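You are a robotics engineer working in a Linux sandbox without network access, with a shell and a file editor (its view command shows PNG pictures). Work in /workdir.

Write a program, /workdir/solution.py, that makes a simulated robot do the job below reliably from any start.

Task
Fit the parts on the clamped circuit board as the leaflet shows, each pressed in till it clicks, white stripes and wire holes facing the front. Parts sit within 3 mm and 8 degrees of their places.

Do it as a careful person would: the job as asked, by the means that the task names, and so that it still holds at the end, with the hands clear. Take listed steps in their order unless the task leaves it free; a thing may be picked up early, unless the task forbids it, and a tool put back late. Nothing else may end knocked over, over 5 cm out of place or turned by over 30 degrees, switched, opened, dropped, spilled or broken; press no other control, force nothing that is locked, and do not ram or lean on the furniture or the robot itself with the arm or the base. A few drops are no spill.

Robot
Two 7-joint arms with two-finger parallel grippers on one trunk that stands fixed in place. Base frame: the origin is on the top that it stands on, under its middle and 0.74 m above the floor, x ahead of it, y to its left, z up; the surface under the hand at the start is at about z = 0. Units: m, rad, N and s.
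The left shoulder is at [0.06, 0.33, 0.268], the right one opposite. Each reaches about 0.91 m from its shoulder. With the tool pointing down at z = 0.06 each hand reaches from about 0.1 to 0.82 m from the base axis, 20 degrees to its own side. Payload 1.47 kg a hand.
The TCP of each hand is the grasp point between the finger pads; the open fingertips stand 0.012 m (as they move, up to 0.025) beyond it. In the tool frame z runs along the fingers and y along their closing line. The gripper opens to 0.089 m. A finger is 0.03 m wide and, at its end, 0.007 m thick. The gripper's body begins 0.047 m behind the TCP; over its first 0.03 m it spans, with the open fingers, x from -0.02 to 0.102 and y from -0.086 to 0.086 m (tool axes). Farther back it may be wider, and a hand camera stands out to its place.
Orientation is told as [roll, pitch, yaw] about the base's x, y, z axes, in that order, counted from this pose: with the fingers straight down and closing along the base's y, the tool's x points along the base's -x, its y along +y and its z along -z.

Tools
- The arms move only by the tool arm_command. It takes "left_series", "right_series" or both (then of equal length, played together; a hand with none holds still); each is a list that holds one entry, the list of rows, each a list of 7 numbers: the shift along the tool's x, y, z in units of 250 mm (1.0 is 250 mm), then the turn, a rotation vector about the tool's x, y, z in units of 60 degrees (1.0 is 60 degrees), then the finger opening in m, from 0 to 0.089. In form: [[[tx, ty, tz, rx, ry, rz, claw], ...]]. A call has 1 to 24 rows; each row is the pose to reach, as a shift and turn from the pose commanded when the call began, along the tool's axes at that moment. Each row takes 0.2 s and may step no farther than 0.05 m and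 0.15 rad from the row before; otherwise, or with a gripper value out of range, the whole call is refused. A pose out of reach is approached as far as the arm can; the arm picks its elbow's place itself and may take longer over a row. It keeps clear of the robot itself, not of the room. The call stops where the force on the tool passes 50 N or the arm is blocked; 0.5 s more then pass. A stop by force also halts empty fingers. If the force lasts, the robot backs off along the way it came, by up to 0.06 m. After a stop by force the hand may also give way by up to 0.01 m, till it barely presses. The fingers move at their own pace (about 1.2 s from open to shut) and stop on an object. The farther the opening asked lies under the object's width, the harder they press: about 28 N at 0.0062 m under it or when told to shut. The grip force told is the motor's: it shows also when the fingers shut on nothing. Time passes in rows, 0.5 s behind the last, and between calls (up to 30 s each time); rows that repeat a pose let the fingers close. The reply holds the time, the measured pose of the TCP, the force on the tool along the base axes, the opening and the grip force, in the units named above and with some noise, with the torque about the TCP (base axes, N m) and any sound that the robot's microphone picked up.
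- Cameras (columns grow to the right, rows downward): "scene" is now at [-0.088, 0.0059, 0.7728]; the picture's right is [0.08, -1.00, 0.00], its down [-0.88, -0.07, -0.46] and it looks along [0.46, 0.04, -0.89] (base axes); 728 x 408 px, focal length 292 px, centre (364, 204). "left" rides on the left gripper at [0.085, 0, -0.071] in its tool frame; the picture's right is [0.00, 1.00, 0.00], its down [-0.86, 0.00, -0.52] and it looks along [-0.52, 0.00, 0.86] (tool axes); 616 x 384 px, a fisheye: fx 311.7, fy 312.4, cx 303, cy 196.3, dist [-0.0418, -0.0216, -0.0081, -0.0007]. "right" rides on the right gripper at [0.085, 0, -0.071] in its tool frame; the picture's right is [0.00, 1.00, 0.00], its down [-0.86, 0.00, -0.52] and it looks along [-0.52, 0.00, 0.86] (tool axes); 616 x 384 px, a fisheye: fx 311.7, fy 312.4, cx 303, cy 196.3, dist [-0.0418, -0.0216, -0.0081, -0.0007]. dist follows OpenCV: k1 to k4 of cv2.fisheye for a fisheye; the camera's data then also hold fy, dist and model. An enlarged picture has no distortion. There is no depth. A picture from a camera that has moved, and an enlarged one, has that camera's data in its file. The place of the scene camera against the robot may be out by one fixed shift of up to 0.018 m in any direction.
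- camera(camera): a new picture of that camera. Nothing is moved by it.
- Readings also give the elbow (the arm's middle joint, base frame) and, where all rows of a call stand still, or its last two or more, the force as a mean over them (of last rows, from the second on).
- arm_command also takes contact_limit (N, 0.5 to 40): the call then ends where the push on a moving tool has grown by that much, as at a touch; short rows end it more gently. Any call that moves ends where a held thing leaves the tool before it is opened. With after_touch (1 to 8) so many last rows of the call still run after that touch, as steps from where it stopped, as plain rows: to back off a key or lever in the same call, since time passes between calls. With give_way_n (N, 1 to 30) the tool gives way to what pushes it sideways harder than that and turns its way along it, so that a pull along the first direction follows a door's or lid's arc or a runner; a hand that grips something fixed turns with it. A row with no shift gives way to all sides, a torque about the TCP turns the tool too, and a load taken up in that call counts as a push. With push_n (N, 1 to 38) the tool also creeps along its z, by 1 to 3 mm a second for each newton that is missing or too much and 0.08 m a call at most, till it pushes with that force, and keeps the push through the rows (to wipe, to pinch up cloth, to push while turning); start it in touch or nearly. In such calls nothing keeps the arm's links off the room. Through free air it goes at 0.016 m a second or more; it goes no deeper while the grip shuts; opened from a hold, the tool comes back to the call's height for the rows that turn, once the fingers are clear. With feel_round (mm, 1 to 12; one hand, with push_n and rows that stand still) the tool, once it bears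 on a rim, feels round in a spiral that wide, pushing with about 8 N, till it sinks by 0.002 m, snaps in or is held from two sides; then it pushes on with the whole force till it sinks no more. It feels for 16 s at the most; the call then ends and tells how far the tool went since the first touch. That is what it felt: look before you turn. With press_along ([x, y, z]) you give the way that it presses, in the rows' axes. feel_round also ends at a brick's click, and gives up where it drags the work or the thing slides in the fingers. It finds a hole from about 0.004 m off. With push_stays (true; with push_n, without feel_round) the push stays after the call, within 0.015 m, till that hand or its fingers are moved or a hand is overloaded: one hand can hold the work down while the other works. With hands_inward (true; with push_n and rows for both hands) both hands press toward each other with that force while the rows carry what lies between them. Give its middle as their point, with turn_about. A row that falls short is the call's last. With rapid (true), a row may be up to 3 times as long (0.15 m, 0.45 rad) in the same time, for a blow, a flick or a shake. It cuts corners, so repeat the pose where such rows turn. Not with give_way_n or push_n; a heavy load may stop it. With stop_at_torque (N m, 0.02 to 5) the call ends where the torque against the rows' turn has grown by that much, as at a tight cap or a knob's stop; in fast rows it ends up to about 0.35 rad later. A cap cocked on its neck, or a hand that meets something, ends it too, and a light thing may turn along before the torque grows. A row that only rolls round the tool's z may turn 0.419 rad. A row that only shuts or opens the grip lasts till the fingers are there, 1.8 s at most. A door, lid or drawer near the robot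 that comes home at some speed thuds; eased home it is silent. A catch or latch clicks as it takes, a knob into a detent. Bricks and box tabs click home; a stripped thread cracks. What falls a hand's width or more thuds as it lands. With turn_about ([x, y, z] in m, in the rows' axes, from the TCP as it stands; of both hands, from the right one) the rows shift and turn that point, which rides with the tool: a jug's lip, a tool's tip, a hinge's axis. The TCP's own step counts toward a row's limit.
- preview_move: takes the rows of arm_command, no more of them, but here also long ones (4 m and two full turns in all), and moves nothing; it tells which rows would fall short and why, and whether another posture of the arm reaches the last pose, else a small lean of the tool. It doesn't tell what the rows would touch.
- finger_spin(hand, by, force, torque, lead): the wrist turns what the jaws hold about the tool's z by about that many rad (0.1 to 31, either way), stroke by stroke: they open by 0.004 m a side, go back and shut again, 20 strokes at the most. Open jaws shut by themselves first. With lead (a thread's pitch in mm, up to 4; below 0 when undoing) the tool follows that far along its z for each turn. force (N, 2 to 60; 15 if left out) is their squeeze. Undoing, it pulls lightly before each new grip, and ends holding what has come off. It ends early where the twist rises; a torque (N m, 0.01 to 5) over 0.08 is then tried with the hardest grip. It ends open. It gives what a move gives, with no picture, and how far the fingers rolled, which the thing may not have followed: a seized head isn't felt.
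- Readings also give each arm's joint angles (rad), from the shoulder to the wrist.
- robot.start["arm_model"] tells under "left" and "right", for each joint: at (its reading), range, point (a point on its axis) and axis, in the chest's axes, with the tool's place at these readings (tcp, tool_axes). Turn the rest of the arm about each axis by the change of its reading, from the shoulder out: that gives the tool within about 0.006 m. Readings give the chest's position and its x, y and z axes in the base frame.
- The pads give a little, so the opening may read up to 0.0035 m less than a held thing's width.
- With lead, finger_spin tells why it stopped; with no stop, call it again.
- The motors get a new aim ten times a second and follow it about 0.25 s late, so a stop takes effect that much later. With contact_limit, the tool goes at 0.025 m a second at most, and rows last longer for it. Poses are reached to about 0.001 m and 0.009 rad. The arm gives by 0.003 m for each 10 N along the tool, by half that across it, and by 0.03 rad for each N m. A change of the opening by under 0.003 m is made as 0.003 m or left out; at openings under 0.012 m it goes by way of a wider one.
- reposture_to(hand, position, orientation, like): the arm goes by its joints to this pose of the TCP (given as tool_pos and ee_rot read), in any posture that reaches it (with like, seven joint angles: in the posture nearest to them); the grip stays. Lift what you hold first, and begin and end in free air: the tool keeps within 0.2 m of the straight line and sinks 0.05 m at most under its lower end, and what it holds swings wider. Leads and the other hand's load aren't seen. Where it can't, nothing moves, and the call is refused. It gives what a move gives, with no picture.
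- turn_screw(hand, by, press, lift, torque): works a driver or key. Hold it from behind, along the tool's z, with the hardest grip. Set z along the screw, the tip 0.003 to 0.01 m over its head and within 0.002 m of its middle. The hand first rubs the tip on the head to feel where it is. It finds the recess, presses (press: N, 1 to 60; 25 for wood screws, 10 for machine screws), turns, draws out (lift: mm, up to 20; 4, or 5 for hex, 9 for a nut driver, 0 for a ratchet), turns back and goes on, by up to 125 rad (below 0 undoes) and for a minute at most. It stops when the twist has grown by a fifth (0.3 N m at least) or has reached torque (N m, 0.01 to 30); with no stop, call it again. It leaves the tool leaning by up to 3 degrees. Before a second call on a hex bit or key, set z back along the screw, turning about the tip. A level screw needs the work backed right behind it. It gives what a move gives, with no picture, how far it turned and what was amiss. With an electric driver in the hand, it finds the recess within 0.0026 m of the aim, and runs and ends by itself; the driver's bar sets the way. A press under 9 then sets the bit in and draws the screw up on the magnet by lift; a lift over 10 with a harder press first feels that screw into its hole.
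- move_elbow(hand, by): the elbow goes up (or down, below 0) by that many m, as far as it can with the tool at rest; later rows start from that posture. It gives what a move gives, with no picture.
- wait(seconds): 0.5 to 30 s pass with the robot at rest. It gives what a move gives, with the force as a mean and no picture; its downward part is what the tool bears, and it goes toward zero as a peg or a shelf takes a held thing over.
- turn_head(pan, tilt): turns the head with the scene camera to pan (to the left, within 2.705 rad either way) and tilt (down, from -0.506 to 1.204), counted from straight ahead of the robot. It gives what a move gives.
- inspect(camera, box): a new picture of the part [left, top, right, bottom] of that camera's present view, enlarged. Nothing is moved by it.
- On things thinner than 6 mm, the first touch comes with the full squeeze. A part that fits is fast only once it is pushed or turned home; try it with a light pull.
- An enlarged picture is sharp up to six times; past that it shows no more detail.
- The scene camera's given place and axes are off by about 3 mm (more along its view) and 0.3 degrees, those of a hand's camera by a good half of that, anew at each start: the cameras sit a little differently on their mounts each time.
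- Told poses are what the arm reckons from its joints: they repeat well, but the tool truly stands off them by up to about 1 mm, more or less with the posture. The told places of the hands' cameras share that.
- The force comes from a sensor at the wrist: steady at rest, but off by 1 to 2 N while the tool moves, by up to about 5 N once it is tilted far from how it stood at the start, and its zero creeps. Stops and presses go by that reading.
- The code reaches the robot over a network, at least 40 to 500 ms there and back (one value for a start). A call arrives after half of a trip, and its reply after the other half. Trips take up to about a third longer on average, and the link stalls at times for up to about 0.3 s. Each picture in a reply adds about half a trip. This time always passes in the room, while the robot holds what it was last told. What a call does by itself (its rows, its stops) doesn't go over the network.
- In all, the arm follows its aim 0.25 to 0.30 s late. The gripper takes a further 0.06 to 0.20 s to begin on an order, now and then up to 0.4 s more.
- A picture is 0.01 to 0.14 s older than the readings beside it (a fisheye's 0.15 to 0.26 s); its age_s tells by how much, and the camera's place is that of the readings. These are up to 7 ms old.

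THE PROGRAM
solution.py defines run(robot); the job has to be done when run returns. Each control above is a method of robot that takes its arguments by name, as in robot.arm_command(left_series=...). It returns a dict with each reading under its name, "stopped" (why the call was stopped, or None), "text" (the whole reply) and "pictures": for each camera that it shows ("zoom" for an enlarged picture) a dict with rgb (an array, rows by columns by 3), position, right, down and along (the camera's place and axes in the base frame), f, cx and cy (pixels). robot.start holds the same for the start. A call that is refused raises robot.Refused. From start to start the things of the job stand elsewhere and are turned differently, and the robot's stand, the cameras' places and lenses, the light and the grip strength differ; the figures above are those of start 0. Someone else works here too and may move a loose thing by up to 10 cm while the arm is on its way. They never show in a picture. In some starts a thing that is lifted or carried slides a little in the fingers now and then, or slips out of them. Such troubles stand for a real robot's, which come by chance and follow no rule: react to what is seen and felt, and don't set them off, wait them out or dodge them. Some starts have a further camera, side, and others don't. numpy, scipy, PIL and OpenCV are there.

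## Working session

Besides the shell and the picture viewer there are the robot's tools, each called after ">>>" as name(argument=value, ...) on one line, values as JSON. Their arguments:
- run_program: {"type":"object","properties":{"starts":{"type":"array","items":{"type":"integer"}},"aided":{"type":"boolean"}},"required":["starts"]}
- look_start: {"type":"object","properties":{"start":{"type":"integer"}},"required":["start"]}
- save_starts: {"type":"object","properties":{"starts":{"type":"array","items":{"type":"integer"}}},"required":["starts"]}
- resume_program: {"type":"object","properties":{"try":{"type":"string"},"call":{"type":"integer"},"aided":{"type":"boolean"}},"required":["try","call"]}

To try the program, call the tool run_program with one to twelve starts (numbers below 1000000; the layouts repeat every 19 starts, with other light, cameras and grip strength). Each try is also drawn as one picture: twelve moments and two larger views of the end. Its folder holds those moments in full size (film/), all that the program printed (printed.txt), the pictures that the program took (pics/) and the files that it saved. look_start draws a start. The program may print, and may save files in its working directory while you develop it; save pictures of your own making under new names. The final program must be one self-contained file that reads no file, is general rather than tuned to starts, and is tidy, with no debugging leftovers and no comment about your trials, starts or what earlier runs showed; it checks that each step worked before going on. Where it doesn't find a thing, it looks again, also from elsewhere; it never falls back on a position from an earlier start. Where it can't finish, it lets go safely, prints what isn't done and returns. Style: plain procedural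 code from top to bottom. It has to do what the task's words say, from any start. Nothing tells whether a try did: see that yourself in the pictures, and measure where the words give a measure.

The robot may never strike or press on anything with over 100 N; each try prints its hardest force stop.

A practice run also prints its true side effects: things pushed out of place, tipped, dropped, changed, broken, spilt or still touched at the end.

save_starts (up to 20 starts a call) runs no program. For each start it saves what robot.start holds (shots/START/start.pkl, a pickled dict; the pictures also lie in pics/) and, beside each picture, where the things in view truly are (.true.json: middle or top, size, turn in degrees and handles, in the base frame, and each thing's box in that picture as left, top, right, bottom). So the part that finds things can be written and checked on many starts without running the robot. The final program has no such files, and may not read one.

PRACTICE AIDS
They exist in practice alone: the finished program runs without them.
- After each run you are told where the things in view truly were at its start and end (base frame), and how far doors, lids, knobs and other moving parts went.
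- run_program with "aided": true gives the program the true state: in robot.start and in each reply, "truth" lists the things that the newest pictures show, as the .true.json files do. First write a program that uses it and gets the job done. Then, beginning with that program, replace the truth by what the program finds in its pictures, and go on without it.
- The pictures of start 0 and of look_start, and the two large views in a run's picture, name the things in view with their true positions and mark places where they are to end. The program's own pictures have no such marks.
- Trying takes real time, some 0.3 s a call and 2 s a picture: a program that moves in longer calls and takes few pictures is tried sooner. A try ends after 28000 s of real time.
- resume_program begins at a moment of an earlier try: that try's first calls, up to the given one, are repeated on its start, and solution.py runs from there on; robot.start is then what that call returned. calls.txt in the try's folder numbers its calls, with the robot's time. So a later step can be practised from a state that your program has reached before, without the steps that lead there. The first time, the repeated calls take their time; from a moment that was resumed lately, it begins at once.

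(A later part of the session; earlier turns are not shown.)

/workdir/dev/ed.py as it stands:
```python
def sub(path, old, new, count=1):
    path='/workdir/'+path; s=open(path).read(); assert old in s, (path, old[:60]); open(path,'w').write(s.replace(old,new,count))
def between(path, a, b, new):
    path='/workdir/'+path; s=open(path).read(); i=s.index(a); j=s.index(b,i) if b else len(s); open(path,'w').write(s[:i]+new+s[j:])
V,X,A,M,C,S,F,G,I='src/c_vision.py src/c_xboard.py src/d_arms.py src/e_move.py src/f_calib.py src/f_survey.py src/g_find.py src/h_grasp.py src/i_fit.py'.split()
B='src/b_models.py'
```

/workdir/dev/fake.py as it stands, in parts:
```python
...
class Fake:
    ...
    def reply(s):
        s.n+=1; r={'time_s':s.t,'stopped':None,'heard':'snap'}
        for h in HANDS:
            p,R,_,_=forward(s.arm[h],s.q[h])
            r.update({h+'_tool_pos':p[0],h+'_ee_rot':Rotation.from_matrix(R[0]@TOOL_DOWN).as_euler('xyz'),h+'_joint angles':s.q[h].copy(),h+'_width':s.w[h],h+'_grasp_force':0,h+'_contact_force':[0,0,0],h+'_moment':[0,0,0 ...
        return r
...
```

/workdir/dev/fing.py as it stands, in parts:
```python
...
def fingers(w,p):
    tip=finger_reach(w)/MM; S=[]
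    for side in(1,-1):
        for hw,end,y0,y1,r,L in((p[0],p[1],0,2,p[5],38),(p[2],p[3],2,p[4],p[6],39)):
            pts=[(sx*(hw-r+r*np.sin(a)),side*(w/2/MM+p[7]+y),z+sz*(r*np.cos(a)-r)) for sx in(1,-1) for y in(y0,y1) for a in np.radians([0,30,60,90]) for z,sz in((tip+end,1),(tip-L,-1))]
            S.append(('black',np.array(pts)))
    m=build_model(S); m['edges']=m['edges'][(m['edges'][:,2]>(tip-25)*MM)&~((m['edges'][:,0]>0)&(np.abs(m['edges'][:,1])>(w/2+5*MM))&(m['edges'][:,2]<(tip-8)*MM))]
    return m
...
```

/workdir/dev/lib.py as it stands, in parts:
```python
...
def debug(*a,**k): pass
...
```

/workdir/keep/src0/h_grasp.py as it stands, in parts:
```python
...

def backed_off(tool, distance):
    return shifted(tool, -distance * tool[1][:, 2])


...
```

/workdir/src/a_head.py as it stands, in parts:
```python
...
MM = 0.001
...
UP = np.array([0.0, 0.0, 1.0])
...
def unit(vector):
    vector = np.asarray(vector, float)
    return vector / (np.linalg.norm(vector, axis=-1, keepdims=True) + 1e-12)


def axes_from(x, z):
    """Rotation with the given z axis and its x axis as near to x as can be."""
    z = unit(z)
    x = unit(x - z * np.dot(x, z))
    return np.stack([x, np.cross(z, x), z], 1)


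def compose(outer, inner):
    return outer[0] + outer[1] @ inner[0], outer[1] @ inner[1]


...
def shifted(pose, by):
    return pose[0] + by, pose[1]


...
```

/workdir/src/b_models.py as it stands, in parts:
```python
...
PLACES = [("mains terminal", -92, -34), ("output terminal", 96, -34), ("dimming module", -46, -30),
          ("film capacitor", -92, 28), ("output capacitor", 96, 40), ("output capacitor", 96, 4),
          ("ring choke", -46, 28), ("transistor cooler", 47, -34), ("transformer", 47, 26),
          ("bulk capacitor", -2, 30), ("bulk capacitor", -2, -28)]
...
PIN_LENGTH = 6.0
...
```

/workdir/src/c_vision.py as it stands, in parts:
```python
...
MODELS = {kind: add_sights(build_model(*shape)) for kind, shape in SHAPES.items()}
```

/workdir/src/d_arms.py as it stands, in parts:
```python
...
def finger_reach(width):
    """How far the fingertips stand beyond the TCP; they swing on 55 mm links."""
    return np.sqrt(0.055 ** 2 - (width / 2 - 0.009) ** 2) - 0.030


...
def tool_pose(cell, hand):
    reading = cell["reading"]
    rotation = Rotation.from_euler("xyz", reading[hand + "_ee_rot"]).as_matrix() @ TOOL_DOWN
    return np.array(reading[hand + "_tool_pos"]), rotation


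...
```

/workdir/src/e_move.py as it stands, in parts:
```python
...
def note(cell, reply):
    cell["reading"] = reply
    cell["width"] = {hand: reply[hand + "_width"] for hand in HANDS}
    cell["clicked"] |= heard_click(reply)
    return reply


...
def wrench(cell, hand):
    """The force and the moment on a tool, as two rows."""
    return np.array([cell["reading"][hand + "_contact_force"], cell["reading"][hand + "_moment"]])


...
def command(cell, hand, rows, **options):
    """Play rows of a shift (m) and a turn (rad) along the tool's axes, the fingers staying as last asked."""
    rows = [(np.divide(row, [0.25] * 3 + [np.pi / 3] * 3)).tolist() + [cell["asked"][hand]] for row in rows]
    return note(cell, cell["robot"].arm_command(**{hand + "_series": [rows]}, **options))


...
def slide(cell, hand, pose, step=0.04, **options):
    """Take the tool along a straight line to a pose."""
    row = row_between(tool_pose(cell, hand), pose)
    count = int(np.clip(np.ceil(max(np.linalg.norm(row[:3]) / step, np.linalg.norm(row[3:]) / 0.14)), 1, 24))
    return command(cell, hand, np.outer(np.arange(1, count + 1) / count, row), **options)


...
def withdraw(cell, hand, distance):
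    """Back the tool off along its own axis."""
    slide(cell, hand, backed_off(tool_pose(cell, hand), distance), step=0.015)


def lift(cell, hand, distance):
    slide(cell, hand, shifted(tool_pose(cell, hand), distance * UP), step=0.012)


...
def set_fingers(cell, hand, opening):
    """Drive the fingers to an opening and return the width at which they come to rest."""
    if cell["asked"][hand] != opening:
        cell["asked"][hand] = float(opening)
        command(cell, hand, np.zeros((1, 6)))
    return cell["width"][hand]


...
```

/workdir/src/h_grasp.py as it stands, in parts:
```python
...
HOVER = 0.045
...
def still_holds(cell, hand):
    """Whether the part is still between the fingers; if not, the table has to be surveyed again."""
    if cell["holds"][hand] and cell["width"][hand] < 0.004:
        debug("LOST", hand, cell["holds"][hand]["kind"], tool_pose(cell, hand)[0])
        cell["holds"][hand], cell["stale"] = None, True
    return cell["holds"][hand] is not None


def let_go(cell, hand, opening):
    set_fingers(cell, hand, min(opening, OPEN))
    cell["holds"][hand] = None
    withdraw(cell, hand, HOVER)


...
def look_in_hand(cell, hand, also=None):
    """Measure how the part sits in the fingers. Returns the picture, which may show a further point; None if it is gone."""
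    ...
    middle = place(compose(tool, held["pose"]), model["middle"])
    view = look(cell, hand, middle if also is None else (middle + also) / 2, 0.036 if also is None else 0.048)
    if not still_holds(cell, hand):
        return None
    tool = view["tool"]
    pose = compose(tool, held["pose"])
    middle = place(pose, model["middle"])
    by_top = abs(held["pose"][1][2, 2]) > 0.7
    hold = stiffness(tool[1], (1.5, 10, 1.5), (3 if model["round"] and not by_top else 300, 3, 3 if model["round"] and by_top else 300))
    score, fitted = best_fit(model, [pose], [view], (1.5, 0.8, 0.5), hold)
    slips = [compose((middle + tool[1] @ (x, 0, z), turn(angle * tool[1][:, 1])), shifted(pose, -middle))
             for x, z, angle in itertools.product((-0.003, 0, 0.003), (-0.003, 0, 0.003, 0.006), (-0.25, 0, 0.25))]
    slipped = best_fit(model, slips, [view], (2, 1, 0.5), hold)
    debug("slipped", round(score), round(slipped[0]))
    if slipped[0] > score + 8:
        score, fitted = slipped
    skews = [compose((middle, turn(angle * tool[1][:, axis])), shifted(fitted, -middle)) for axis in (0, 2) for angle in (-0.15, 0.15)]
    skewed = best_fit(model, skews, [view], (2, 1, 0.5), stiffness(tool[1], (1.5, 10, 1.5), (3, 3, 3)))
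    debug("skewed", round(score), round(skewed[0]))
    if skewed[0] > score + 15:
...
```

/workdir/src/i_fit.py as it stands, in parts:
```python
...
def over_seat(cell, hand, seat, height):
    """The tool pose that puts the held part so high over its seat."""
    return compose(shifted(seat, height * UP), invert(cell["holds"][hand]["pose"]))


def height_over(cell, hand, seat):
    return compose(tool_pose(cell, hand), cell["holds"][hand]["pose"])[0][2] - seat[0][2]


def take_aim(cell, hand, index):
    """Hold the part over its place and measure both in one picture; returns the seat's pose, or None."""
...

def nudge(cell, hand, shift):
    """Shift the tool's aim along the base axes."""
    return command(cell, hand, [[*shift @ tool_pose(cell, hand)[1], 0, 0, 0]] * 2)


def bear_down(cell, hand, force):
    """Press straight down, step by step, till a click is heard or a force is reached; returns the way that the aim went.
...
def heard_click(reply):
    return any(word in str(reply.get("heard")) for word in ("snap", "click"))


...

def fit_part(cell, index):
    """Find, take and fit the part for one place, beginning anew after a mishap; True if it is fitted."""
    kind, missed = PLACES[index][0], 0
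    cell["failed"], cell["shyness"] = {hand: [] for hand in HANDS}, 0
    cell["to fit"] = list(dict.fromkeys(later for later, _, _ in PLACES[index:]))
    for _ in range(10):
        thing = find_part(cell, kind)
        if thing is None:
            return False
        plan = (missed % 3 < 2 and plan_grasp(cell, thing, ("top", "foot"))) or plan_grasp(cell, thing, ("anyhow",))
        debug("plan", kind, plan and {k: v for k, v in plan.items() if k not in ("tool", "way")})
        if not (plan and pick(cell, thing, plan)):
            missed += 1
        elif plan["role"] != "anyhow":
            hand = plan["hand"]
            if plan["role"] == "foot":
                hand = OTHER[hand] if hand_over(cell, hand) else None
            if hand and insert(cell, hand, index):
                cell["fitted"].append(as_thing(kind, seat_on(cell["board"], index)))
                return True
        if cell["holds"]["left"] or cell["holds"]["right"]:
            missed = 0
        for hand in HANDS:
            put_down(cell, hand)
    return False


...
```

```bash
cd /workdir; grep -h eased runs/035*/log.txt | awk '{$1="";$2="";printf "%s",$0}' | cut -c1-900; echo; python - <<'E'
import sys; sys.path.insert(0,'dev')
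from ed import *
between(I,'def nudge(cell','def fit_part(','''def bear_down(cell, hand, home, force):
    """Go down toward a tool position in steps, till a click is heard or a force is reached, and ease off again.

    Under a load the arm gives outward, so a loaded step is steered inward and away from any sideways force.
    While the pins still stand on top of the board, the force stays below that at which a part slides in the fingers.
    Returns the least height over that position.
    """
    unloaded, load, aim = wrench(cell, hand)[0], np.zeros(3), tool_pose(cell, hand)[0]
    inward, off = unit((cell["arm"][hand]["points"][0] - home) * (1, 1, 0)), aim - home
    for _ in range(20):
        steer = (0.6 * inward + np.clip(0.2 * load, -1, 1)) * MM if load[2] > 1.5 else -0.6 * off
        shift = steer * (1, 1, 0) - 2 * MM * UP
        nudge(cell, hand, shift)
        aim, load, off = aim + shift, wrench(cell, hand)[0] - unloaded, tool_pose(cell, hand)[0] - home
        debug("step", ((aim - home) / MM).round(1), (off / MM).round(1), load.round(1), cell["clicked"])
        if cell["clicked"] or off[2] < -2.5 * MM or load[2] > (force if off[2] < (PIN_LENGTH - 0.4) * MM else min(force, 17)):
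            break
    nudge(cell, hand, home + off - aim)
    return off[2]


def feel_depth(cell, hand, seat):
    """Set the pins down beside their holes to learn how far the part is from the camera, which pictures show poorly.

    False if they don't touch about where they should.
    """
    held = cell["holds"][hand]
    beside = over_seat(cell, hand, compose(seat, (np.array([0, -0.004, 0]), np.eye(3))), 0)
    slide(cell, hand, shifted(beside, 0.01 * UP), step=0.006, contact_limit=5)
    excess = bear_down(cell, hand, beside[0], 3) - PIN_LENGTH * MM
    debug("depth", held["kind"], excess / MM)
    ray = held["pose"][0] - cell["mount"][hand]
    held["pose"] = shifted(held["pose"], -ray * excess / (beside[1] @ ray)[2])
    lift(cell, hand, 0.005)
    return still_holds(cell, hand) and abs(excess) < 0.004


def push_home(cell, hand, kind, seat):
    """Let go of a part that stands in its holes, and press on its top with the shut fingertips."""
    let_go(cell, hand, cell["width"][hand] + 0.008)
    rotation = axes_from(tool_pose(cell, hand)[1][:, 0], -UP)
    on_top = backed_off((seat[0] + UP * MODELS[kind]["top"], rotation), finger_reach(0))
    slide(cell, hand, backed_off(on_top, 0.03))
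    set_fingers(cell, hand, 0)
    slide(cell, hand, backed_off(on_top, 0.009), step=0.008)
    debug("hop", "tips", np.zeros(3))
    bear_down(cell, hand, on_top[0], 34)
    withdraw(cell, hand, HOVER)


def insert(cell, hand, index):
    """Fit the held part at its place, feeling round for the holes after a miss; True once it has clicked home."""
    for spiral in (0, 2, 3):
        seat = take_aim(cell, hand, index)
        if seat is None:
            return False
        cell["clicked"] = False
        if feel_depth(cell, hand, seat):
            home = over_seat(cell, hand, seat, 0)
            slide(cell, hand, shifted(home, 0.011 * UP))
            debug("hop", spiral, ((tool_pose(cell, hand)[0] - home[0]) / MM).round(1))
            if spiral:
                command(cell, hand, np.zeros((3, 6)), push_n=8, press_along=(-UP @ home[1]).tolist(), feel_round=spiral)
                debug("felt", cell["reading"]["stopped"], ((tool_pose(cell, hand)[0] - home[0]) / MM).round(1))
                home = shifted(home, (tool_pose(cell, hand)[0] - home[0]) * (1, 1, 0))
            sunk = cell["clicked"] or bear_down(cell, hand, home[0], 30) < 0.004
            if cell["clicked"]:
                let_go(cell, hand, cell["width"][hand] + 0.008)
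            elif sunk and look_in_hand(cell, hand) and height_over(cell, hand, seat) < 0.0035:
                push_home(cell, hand, PLACES[index][0], seat)
                cell["stale"] |= not cell["clicked"]
        if not still_holds(cell, hand):
            break
        lift(cell, hand, 0.012)
    lift(cell, hand, 0.04 * (not cell["clicked"]))
    return cell["clicked"]


''')
sub(I,'''    lift(cell, hand, 0.04 * (not cell["clicked"]))
    return cell["clicked"]
''','''    if not cell["clicked"]:
        lift(cell, hand, 0.04)
    return cell["clicked"]
''')
sub(M,'''    cell["clicked"] |= heard_click(reply)
''','''    cell["clicked"] |= any(word in str(reply.get("heard")) for word in ("snap", "click"))
''')
sub(M,'''def backed_off(tool''','''def nudge(cell, hand, shift):
    """Shift the tool's aim along the base axes."""
    return command(cell, hand, [[*shift @ tool_pose(cell, hand)[1], 0, 0, 0]] * 2)


def backed_off(tool''')
sub(G,'''(3 if model["round"] and not by_top else 300, 3, 3 if model["round"] and by_top else 300))''','''(3 if model["round"] and not by_top else 300, 3, 300))''')
sub(G,'''(-0.003, 0, 0.003), (-0.003, 0, 0.003, 0.006), (-0.25, 0, 0.25))]''','''(-0.003, 0, 0.003), np.arange(-9, 7, 3) * MM, (-0.25, 0, 0.25))]''')
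E
sed -n '/^def look_in_hand/,/^def free_places/p' src/h_grasp.py
```

```text
  [1.4 0.3 4.4]  [ 3.5 2.4 -1.1]  [ 0.9 1.3 -0.2]  [0. 0.4 3.3]  [ 0.6 -2.8 0.4]  [0.9 0.5 0.3]  [-0.3 0. 1.7]  [ 0.7 -0.8 0.7]  [0.9 0.8 1.1]  [1.8 2.5 0. ]  [0.7 0.9 1.1]  [ 2.5 -0.2 -0.4]  [0.7 1.6 0.9]  [-0.4 0.6 0.2]  [ 2. -1.2 1.7]  [ 1. -2.6 1.1]  [-0.3 0.7 2.9]  [1.5 0.2 1.3]  [ 2.2 -2.4 -0.1]  [ 0.8 -0.2 1.1]  [0.6 3. 2.6]  [ 0.8 -2.4 -0.6]  [-0.1 0.4 0.3]  [ 2.7 0.6 -1.7]  [ 0.7 -0.1 -0.4]  [0.1 0.2 2.1]  [ 1.2 -0.4 -0.4]  [-1.5 1.9 -1.2]

def look_in_hand(cell, hand, also=None):
    """Measure how the part sits in the fingers. Returns the picture, which may show a further point; None if it is gone."""
    held, tool = cell["holds"][hand], tool_pose(cell, hand)
    model = MODELS[held["kind"]]
    middle = place(compose(tool, held["pose"]), model["middle"])
    view = look(cell, hand, middle if also is None else (middle + also) / 2, 0.036 if also is None else 0.048)
    if not still_holds(cell, hand):
        return None
    tool = view["tool"]
    pose = compose(tool, held["pose"])
    middle = place(pose, model["middle"])
    by_top = abs(held["pose"][1][2, 2]) > 0.7
    hold = stiffness(tool[1], (1.5, 10, 1.5), (3 if model["round"] and not by_top else 300, 3, 300))
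    score, fitted = best_fit(model, [pose], [view], (1.5, 0.8, 0.5), hold)
    slips = [compose((middle + tool[1] @ (x, 0, z), turn(angle * tool[1][:, 1])), shifted(pose, -middle))
             for x, z, angle in itertools.product((-0.003, 0, 0.003), np.arange(-9, 7, 3) * MM, (-0.25, 0, 0.25))]
    slipped = best_fit(model, slips, [view], (2, 1, 0.5), hold)
    debug("slipped", round(score), round(slipped[0]))
    if slipped[0] > score + 8:
        score, fitted = slipped
    skews = [compose((middle, turn(angle * tool[1][:, axis])), shifted(fitted, -middle)) for axis in (0, 2) for angle in (-0.15, 0.15)]
    skewed = best_fit(model, skews, [view], (2, 1, 0.5), stiffness(tool[1], (1.5, 10, 1.5), (3, 3, 3)))
    debug("skewed", round(score), round(skewed[0]))
    if skewed[0] > score + 15:
        score, fitted = skewed
    if by_top or model["round"]:
        rolls = np.arange(1, 12) * np.pi / 6 if model["round"] else [np.pi]
        rolled = best_fit(model, [compose(fitted, (np.zeros(3), turn(UP * roll))) for roll in rolls], [view], (1, 0.5), hold)
        debug("rolled", round(score), round(rolled[0]))
        only_lettering_differs = held["kind"] == "film capacitor"
        if rolled[0] > score + (0 if only_lettering_differs else 10):
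            score, fitted = rolled
    debug("in hand", model, pose, fitted, score, view)
    held["pose"] = compose(invert(tool), fitted)
    return view


def free_places(cell, hand):
```

```bash
cd /workdir && ls && wc -l src/*.py && cat build.sh && ls runs | tail -8
```

```text
build.sh
dev
keep
lg
pics
runs
shots
solution.py
src
start0
   104 src/a_head.py
   154 src/b_models.py
   296 src/c_vision.py
    56 src/c_xboard.py
   151 src/d_arms.py
   221 src/e_move.py
    31 src/f_calib.py
   243 src/f_survey.py
   150 src/g_find.py
   344 src/h_grasp.py
   241 src/i_fit.py
  1991 total
#!/bin/bash
# build.sh final | build.sh WALL_LIMIT [STOP_AT [RESUME.pkl]]
cd /workdir
if [ "$1" = final ]; then cat src/*.py | grep -v '^\s*debug(' > solution.py
else { cat src/*.py dev/dbg.py dev/guard.py; echo "WALL_LIMIT, STOP_AT, RESUME = ${1:-1800}, ${2:-99}, '$3'"; } > solution.py; fi
python -c "import solution" && python -m pyflakes solution.py 2>/dev/null; wc -l solution.py
033_start56
033_start68
034_start50
034_start53
035_start46
035_start50
035_start53
035_start55
```

```bash
cd /workdir && cat src/h_grasp.py
```

```text
# ---------------------------------------------------------------- taking hold of a part
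# A part is taken by its "top" (ready to be fitted), by its "foot" (to be passed to the other hand),
# or "anyhow" (to be laid down where there is more room).

FINGER_HALF = 0.016
HOVER = 0.045
ROCKING = 0.14 * np.array([1, 2, 3, 2, 1, 0, -1, -2, -3, -2, -1, 0] * 2)


def finger_points(widths, margin):
    """For each width, points in the room that the fingers sweep, counted from the middle between their tips."""
    x, side, share, level = np.array(list(itertools.product(np.linspace(-1, 1, 9), (1, -1), (0, 0.5, 1), range(5)))).T
    back, thickness = np.array([(0, 7), (5, 8), (11, 13), (22, 13), (35, 14)])[level.astype(int)].T * MM
    y = side * (np.asarray(widths)[:, None] / 2 + MM + share * (margin + thickness - MM))
    return np.stack(np.broadcast_arrays(x * FINGER_HALF, y, -back), -1)


def pinch(model, axes, tips):
    """For fingertip places in a part's frame: those places centred on what the pads meet, its widths and areas (mm2)."""
    faces = model["faces"]
    bearing = faces[:, 6] * (faces[:, 7] != PAINTS.index("pin"))
    x, y, z = (faces[:, :3] @ axes).T
    spots = tips @ axes
    inside = np.minimum(0.015 - np.abs(x - spots[:, :1]), spots[:, 2:] - MM - z)
    ends = [np.where(inside > -1.5 * MM, side * y, -1).max(1) for side in (1, -1)]
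    areas = [((inside > 1.5 * MM) & (side * y > end[:, None] - 0.6 * MM)) @ bearing for side, end in zip((1, -1), ends)]
    spots[:, 1] = (ends[0] - ends[1]) / 2
    return spots @ axes.T, ends[0] + ends[1], np.minimum(*areas)


def tip_places(kind, role, axes):
    """Fingertip places to try, in the part's frame, and a bonus for the deeper and more central ones."""
    model = MODELS[kind]
    if role == "top":
        heights = np.arange(max(0.008, model["top"] - 0.022), model["top"] - 0.006, MM)
        return np.outer(heights, UP), 30 * (model["top"] - heights)
    if role == "foot":
        depths = np.arange(0, 14, 0.5) * MM
        return UP * FOOT[kind] * MM + FINGER_HALF * axes[:, 0] + np.outer(depths, axes[:, 2]), 30 * depths
    across, depths = np.array(list(itertools.product(np.arange(-21, 22, 3), np.arange(-14, 13, 1.5)))).T * MM
    return UP * model["top"] / 2 + np.outer(across, axes[:, 0]) + np.outer(depths, axes[:, 2]), 15 * depths - 1500 * across ** 2


def grasp_attitudes(model, pose, role):
    """Ways of turning the hand to a part, as the tool's axes in the part's frame, each with its merit."""
    level = np.arctan2(pose[1][2, 0], -pose[1][2, 1])
    rolls = [turn(UP * roll) for roll in (level + np.arange(24) * np.pi / 12 if model["round"] else np.arange(4) * np.pi / 2)]
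    from_top = np.array([[0, 1, 0], [1, 0, 0], [0, 0, -1]])
    if role == "top":
        return [(roll @ from_top, 1) for roll in rolls]
    if role == "foot":
        return [(roll @ turn([slant - np.pi / 2, 0, 0]) @ from_top, 1 - 2.5 * abs(slant)) for roll in rolls for slant in (0, -0.2, 0.2)]
    angles = np.arange(16) * np.pi / 8
    across = [(roll @ turn([angle, 0, 0]) @ from_top, 0.6 * abs(np.sin(angle))) for roll in rolls for angle in angles]
    return across + [(turn(UP * (angle + level * model["round"])) @ turn([0, way, 0]) @ from_top, 0)
                     for angle in angles for way in (np.pi / 2, -np.pi / 2)]


def grasp_options(cell, thing, role):
    """The best grasp that is clear of the surroundings, for each way of turning the hand to the part."""
    model, pose = MODELS[thing["kind"]], thing["pose"]
    near = [other for other in obstacles(cell, thing) if box_distance(thing["point"], [other]) < 0.08]
    options = []
    for axes, merit in grasp_attitudes(model, pose, role):
        rotation = pose[1] @ axes
        tilt = np.arccos(np.clip(-rotation[2, 2], -1, 1))
        if tilt > 0.9:
            continue
        tips, bonus = tip_places(thing["kind"], role, axes)
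        tips, widths, areas = pinch(model, axes, tips)
        firm = areas >= 12
        tips, widths = place(pose, tips[firm]), widths[firm]
        merits = merit + np.minimum(areas[firm] / 100, 1) + bonus[firm] - tilt ** 2
        for place_tried, axes_tried in cell["attempted"]:
            merits -= (np.linalg.norm(tips - place_tried, axis=1) < 0.012) * (np.linalg.norm(rotation - axes_tried) < 0.25)
        found = []
        for margin in (0.007, 0.0035) if firm.any() else ():
            points = tips[:, None] + finger_points(widths, margin) @ rotation.T
            gaps = box_distance(points, near).min(1)
            rated = merits + 60 * margin + 120 * np.minimum(gaps, 0.005)
            rated[(gaps < 1.2 * MM) | (points[..., 2].min(1) < 1.3 * MM)] = -np.inf
            k = rated.argmax()
            tool = tips[k] - finger_reach(widths[k]) * rotation[:, 2], rotation
            found.append({"merit": rated[k], "tool": tool, "tips": tips[k], "width": widths[k],
                          "opening": widths[k] + 2 * margin, "role": role})
        options += sorted((option for option in found if option["merit"] > -np.inf), key=lambda option: -option["merit"])[:1]
    return options


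def block_holding(cell, thing):
    """The kitting block in which a pin of an upright part sticks, or None."""
    pins = place(thing["pose"], np.array([(x, y, -PIN_LENGTH / 2) for x, y in SHAPES[thing["kind"]][1]]) * MM)
    for block in cell["blocks"]:
        if thing["pose"][1][2, 2] > 0.9 and box_distance(pins, [block]).min() < 1.5 * MM:
            return block
    return None


def rocked(tool, point, angle):
    """A tool pose tipped round a point toward one of its fingers."""
    rotation = turn(angle * unit(np.cross(tool[1][:, 1], UP)))
    return point + rotation @ (tool[0] - point), rotation @ tool[1]


def holding_ways(cell, hand, thing, pulling):
    """Postures and poses for pressing shut fingertips on the block that holds a part, clear of the other arm's posture."""
    middle, axes, half = block_holding(cell, thing)
    points = place((middle, axes), list(itertools.product(np.linspace(-0.08, 0.08, 7), np.linspace(-0.055, 0.055, 5), [half[2]])))
    away = np.linalg.norm(points - thing["pose"][0], axis=1)
    usable = (away > 0.055) & (box_distance(points, [other["box"] for other in cell["loose"]]) > 0.025)
    shut, shoulder = dict(cell, width={**cell["width"], hand: 0}), cell["arm"][hand]["points"][0]
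    for point in points[usable][np.argsort(away[usable] + 0.5 * np.linalg.norm(points[usable] - shoulder, axis=1))][:12]:
        homeward = unit((shoulder - point) * (1, 1, 0))
        for aside, lean, roll in itertools.product((0, -0.5, 0.5, -1.1, 1.1), (0.6, 0.95), (0, np.pi)):
            rotation = axes_from(UP, -UP * np.cos(lean) - turn(UP * aside) @ homeward * np.sin(lean)) @ turn(UP * roll)
            tool = backed_off((point + UP * FINGER_HALF * np.sin(lean), rotation), finger_reach(0))
            found = find_posture(shut, hand, [shifted(tool, 0.04 * UP), tool], pulling)
            if found and found[0] < 3 and clearance(shut, hand, found[1], [], pulling)[0] > 0.025:
                yield found[1], tool


def plan_grasp(cell, thing, roles):
    """The best grasp in one of the roles, with the hand that can make it; or None."""
    stuck = block_holding(cell, thing) is not None
    options = [option for role in roles for option in grasp_options(cell, thing, role)
               if not stuck or abs(option["tool"][1][2, 1]) < 0.1]
    plans = []
    for option in sorted(options, key=lambda option: -option["merit"])[:40]:
        if plans and option["merit"] < max(plan["merit"] for plan in plans):
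            break
        way = [backed_off(option["tool"], HOVER), option["tool"]]
        way += [rocked(option["tool"], thing["pose"][0], angle) for angle in (ROCKING.min(), ROCKING.max()) if stuck]
        for hand in HANDS:
            trial = dict(cell, width={**cell["width"], hand: option["opening"]})
            found = find_posture(trial, hand, way)
            if found and (not stuck or any(holding_ways(trial, OTHER[hand], thing, found[1]))):
                cost = 0.3 * found[0] + 0.05 * is_parked(cell, hand) + 0.3 * abs(thing["point"][1] - 0.3 * SIDE[hand])
                plans.append(dict(option, hand=hand, way=way, stuck=stuck, merit=option["merit"] - cost))
    return max(plans, key=lambda plan: plan["merit"], default=None)


def stiffness(axes, shift, twist):
    """A hold for refine: so stiff along and about each of three axes."""
    zero = np.zeros((3, 3))
    return np.block([[axes @ np.diag(shift) @ axes.T, zero], [zero, 1e-4 * axes @ np.diag(twist) @ axes.T]])


def squared_up(model, pose, width):
    """A part's pose in the tool frame once the pads have turned its faces to them and pushed it to the middle."""
    closing = pose[1][1].copy()
    if model["round"] and abs(closing[2]) < 0.7:
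        closing[2] = 0
    else:
        closing[np.abs(closing) < np.abs(closing).max()] = 0
    rotation = turn(np.cross(pose[1] @ unit(closing), [0, 1, 0])) @ pose[1]
    pose = place(pose, model["middle"]) - rotation @ model["middle"], rotation
    centred, widths, _ = pinch(model, rotation.T, place(invert(pose), [UP * finger_reach(width)]))
    return shifted(pose, -place(pose, centred[0]) * (0, 1, 0) * (widths[0] > 0))


def grip(cell, hand, kind, pose, width):
    """Shut the fingers on the part at a pose; True if they come to rest at its width."""
    in_hand = squared_up(MODELS[kind], compose(invert(tool_pose(cell, hand)), pose), width)
    reached = set_fingers(cell, hand, 0)
    cell["holds"][hand] = {"kind": kind, "pose": in_hand}
    debug("grip", hand, kind, round(width, 4), reached, cell["reading"][hand + "_grasp_force"])
    return width - 0.004 < reached < width + 0.0025


def still_holds(cell, hand):
    """Whether the part is still between the fingers; if not, the table has to be surveyed again."""
    if cell["holds"][hand] and cell["width"][hand] < 0.004:
        debug("LOST", hand, cell["holds"][hand]["kind"], tool_pose(cell, hand)[0])
        cell["holds"][hand], cell["stale"] = None, True
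    return cell["holds"][hand] is not None


def let_go(cell, hand, opening):
    set_fingers(cell, hand, min(opening, OPEN))
    cell["holds"][hand] = None
    withdraw(cell, hand, HOVER)


def hold_down(cell, hand, thing):
    """Press on the block that holds a part, and keep pressing; True if the hand bears on it."""
    set_fingers(cell, hand, 0)
    for joints, tool in itertools.islice(holding_ways(cell, hand, thing, joints_of(cell, OTHER[hand])), 6):
        if travel(cell, hand, joints, shifted(tool, 0.04 * UP)):
            slide(cell, hand, shifted(tool, 0.003 * UP))
            command(cell, hand, np.zeros((3, 6)), push_n=22, press_along=(-UP @ tool[1]).tolist(), push_stays=True)
            return wrench(cell, hand)[0, 2] > 10
    return False


def pull_out(cell, thing, plan):
    """Rock a part out of its block, gripping it anew each round, while the other hand holds the block down.

    True if the part is free and in the hand.
    """
    hand, pose, tool = plan["hand"], thing["pose"], tool_pose(cell, plan["hand"])
    unloaded, free = wrench(cell, hand), False
    room = plan["tips"][2] - FINGER_HALF * abs(tool[1][2, 0]) - pose[0][2]
    deep = shifted(tool, -UP * np.clip(room - 0.004, 0, 0.008))
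    rows = [row_between(deep, shifted(rocked(deep, pose[0], angle), rise * UP))
            for angle, rise in zip(ROCKING, np.linspace(0.004, 0.01, len(ROCKING)))]
    pressed = hold_down(cell, OTHER[hand], thing)
    for _ in range(12 if pressed else 0):
        set_fingers(cell, hand, plan["width"] + 0.008)
        slide(cell, hand, deep)
        grip(cell, hand, thing["kind"], shifted(pose, -0.003 * UP), plan["width"])
        command(cell, hand, rows)
        debug("rocked", wrench(cell, hand) - unloaded, cell["width"], cell["reading"]["stopped"])
        free = cell["width"][hand] > 0.004 and (np.linalg.norm(wrench(cell, hand) - unloaded, axis=1) < (1.2, 0.08)).all()
        if free:
            lift(cell, hand, 0.02)
            break
    else:
        set_fingers(cell, hand, plan["opening"])
    if not is_parked(cell, OTHER[hand]):
        withdraw(cell, OTHER[hand], HOVER)
        park(cell, OTHER[hand])
    return free


def pick(cell, thing, plan):
    """Take a part as planned, after a last look at it, and lift it; True if the hand holds it and nothing else."""
    hand, model = plan["hand"], MODELS[thing["kind"]]
    grasp = compose(invert(thing["pose"]), plan["tool"])
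    cell["attempted"].append((plan["tips"], plan["tool"][1]))
    set_fingers(cell, hand, plan["opening"])
    if not go_to(cell, hand, plan["way"]):
        return False
    view, unloaded = look(cell, hand, thing["point"], 0.04), wrench(cell, hand)
    score, pose = best_fit(model, [thing["pose"]], [view], (2.5, 1.2, 0.6), stiffness(np.eye(3), (0.2, 0.2, 300), (300, 300, 30)))
    debug("last look", model, thing["pose"], pose, score, view)
    if score < 0.3 * LEAST_EVIDENCE:
        return False
    tool = shifted(plan["tool"], (compose(pose, grasp)[0] - plan["tool"][0]) * (1, 1, 0))
    if not close_in(cell, hand, tool, HOVER - 0.01):
        return False
    if pull_out(cell, thing, plan) if plan["stuck"] else grip(cell, hand, thing["kind"], pose, plan["width"]):
        lift(cell, hand, 0.06)
        debug("load", wrench(cell, hand) - unloaded)
        if (unloaded - wrench(cell, hand))[0, 2] < 1.4 or box_distance(thing["point"], cell["blocks"]) > 0.025:
            forget(cell, thing)
            return still_holds(cell, hand)
        slide(cell, hand, tool, step=0.005, contact_limit=8)
        cell["stale"] = True
    let_go(cell, hand, max(plan["opening"], cell["width"][hand] + 0.006))
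    return False


def look_in_hand(cell, hand, also=None):
    """Measure how the part sits in the fingers. Returns the picture, which may show a further point; None if it is gone."""
    held, tool = cell["holds"][hand], tool_pose(cell, hand)
    model = MODELS[held["kind"]]
    middle = place(compose(tool, held["pose"]), model["middle"])
    view = look(cell, hand, middle if also is None else (middle + also) / 2, 0.036 if also is None else 0.048)
    if not still_holds(cell, hand):
        return None
    tool = view["tool"]
    pose = compose(tool, held["pose"])
    middle = place(pose, model["middle"])
    by_top = abs(held["pose"][1][2, 2]) > 0.7
    hold = stiffness(tool[1], (1.5, 10, 1.5), (3 if model["round"] and not by_top else 300, 3, 300))
    score, fitted = best_fit(model, [pose], [view], (1.5, 0.8, 0.5), hold)
    slips = [compose((middle + tool[1] @ (x, 0, z), turn(angle * tool[1][:, 1])), shifted(pose, -middle))
             for x, z, angle in itertools.product((-0.003, 0, 0.003), np.arange(-9, 7, 3) * MM, (-0.25, 0, 0.25))]
    slipped = best_fit(model, slips, [view], (2, 1, 0.5), hold)
    debug("slipped", round(score), round(slipped[0]))
    if slipped[0] > score + 8:
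        score, fitted = slipped
    skews = [compose((middle, turn(angle * tool[1][:, axis])), shifted(fitted, -middle)) for axis in (0, 2) for angle in (-0.15, 0.15)]
    skewed = best_fit(model, skews, [view], (2, 1, 0.5), stiffness(tool[1], (1.5, 10, 1.5), (3, 3, 3)))
    debug("skewed", round(score), round(skewed[0]))
    if skewed[0] > score + 15:
        score, fitted = skewed
    if by_top or model["round"]:
        rolls = np.arange(1, 12) * np.pi / 6 if model["round"] else [np.pi]
        rolled = best_fit(model, [compose(fitted, (np.zeros(3), turn(UP * roll))) for roll in rolls], [view], (1, 0.5), hold)
        debug("rolled", round(score), round(rolled[0]))
        only_lettering_differs = held["kind"] == "film capacitor"
        if rolled[0] > score + (0 if only_lettering_differs else 10):
            score, fitted = rolled
    debug("in hand", model, pose, fitted, score, view)
    held["pose"] = compose(invert(tool), fitted)
    return view


def free_places(cell, hand):
    """Places on the mat with room all round and well within reach; near ones that were not used before come first."""
    points = np.array(list(itertools.product(np.arange(0.18, 0.56, 0.02), np.arange(-0.56, 0.57, 0.02), [0.005])))
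    merit = np.minimum(box_distance(points, obstacles(cell) + grown(cell["tall"], 0.08)), 0.065)
    merit -= 0.04 * np.linalg.norm(points - tool_pose(cell, hand)[0], axis=1)
    for arm in cell["arm"].values():
        merit -= 0.5 * np.maximum(0, 0.27 - np.linalg.norm((points - arm["points"][0])[:, :2], axis=1))
    for used, _ in cell["attempted"][-3:]:
        merit -= 0.02 * (np.linalg.norm(points - used, axis=1) < 0.06)
    return points[np.argsort(-merit)[:150:3]] * (1, 1, 0)


def resting_lean(held):
    """How far to lean the tool about its closing line for a held part to rest on a side, or on four pins."""
    rotation = held["pose"][1]
    if MODELS[held["kind"]]["round"]:
        sides = [np.cross(rotation[:, 2], [0, 1, 0]) if abs(rotation[1, 2]) < 0.5 else UP]
    else:
        sides = [side for side in rotation.T[:2] if abs(side[1]) < 0.5]
    sides += [-side for side in sides]
    if len(SHAPES[held["kind"]][1]) == 4 and abs(rotation[1, 2]) < 0.5:
        sides.append(-rotation[:, 2])
    return np.clip(min((np.arctan2(side[0], side[2]) for side in sides), key=abs), -0.8, 0.8)


def put_down(cell, hand):
    """Lay what a hand holds on a free place, as nearly flat as the grasp allows, and let go."""
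    if not still_holds(cell, hand):
        return
    held = cell["holds"][hand]
    model, lean = MODELS[held["kind"]], resting_lean(held)
    width = cell["width"][hand]
    solid = np.vstack([place(held["pose"], model["corners"]), finger_points([width], 0)[0] + UP * finger_reach(width)])
    for point in free_places(cell, hand):
        plans = []
        for heading in np.arange(8) * np.pi / 4:
            rotation = turn(UP * heading) @ TOOL_DOWN @ turn([0, -lean, 0])
            tool = point - rotation @ place(held["pose"], model["middle"]) * (1, 1, 0) - UP * (solid @ rotation[2]).min(), rotation
            found = find_posture(cell, hand, [shifted(tool, 0.05 * UP), shifted(tool, 0.002 * UP)])
            if found:
                plans.append((found[0], tool))
        tool = min(plans, key=lambda plan: plan[0])[1] if plans else None
        if tool and go_to(cell, hand, [shifted(tool, 0.05 * UP), shifted(tool, 0.002 * UP)]):
            slide(cell, hand, shifted(tool, 0.012 * UP))
            slide(cell, hand, shifted(tool, -0.003 * UP), step=0.003, contact_limit=4)
            cell["loose"].append(dict(as_thing(held["kind"], compose(tool, held["pose"])), point=point + 0.012 * UP))
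            break
    else:
        tool = tool_pose(cell, hand)
        slide(cell, hand, shifted(tool, -UP * tool[0][2]), step=0.01, contact_limit=4)
        cell["stale"] = True
    debug("put down", hand, tool[0])
    let_go(cell, hand, width + 0.014)
```

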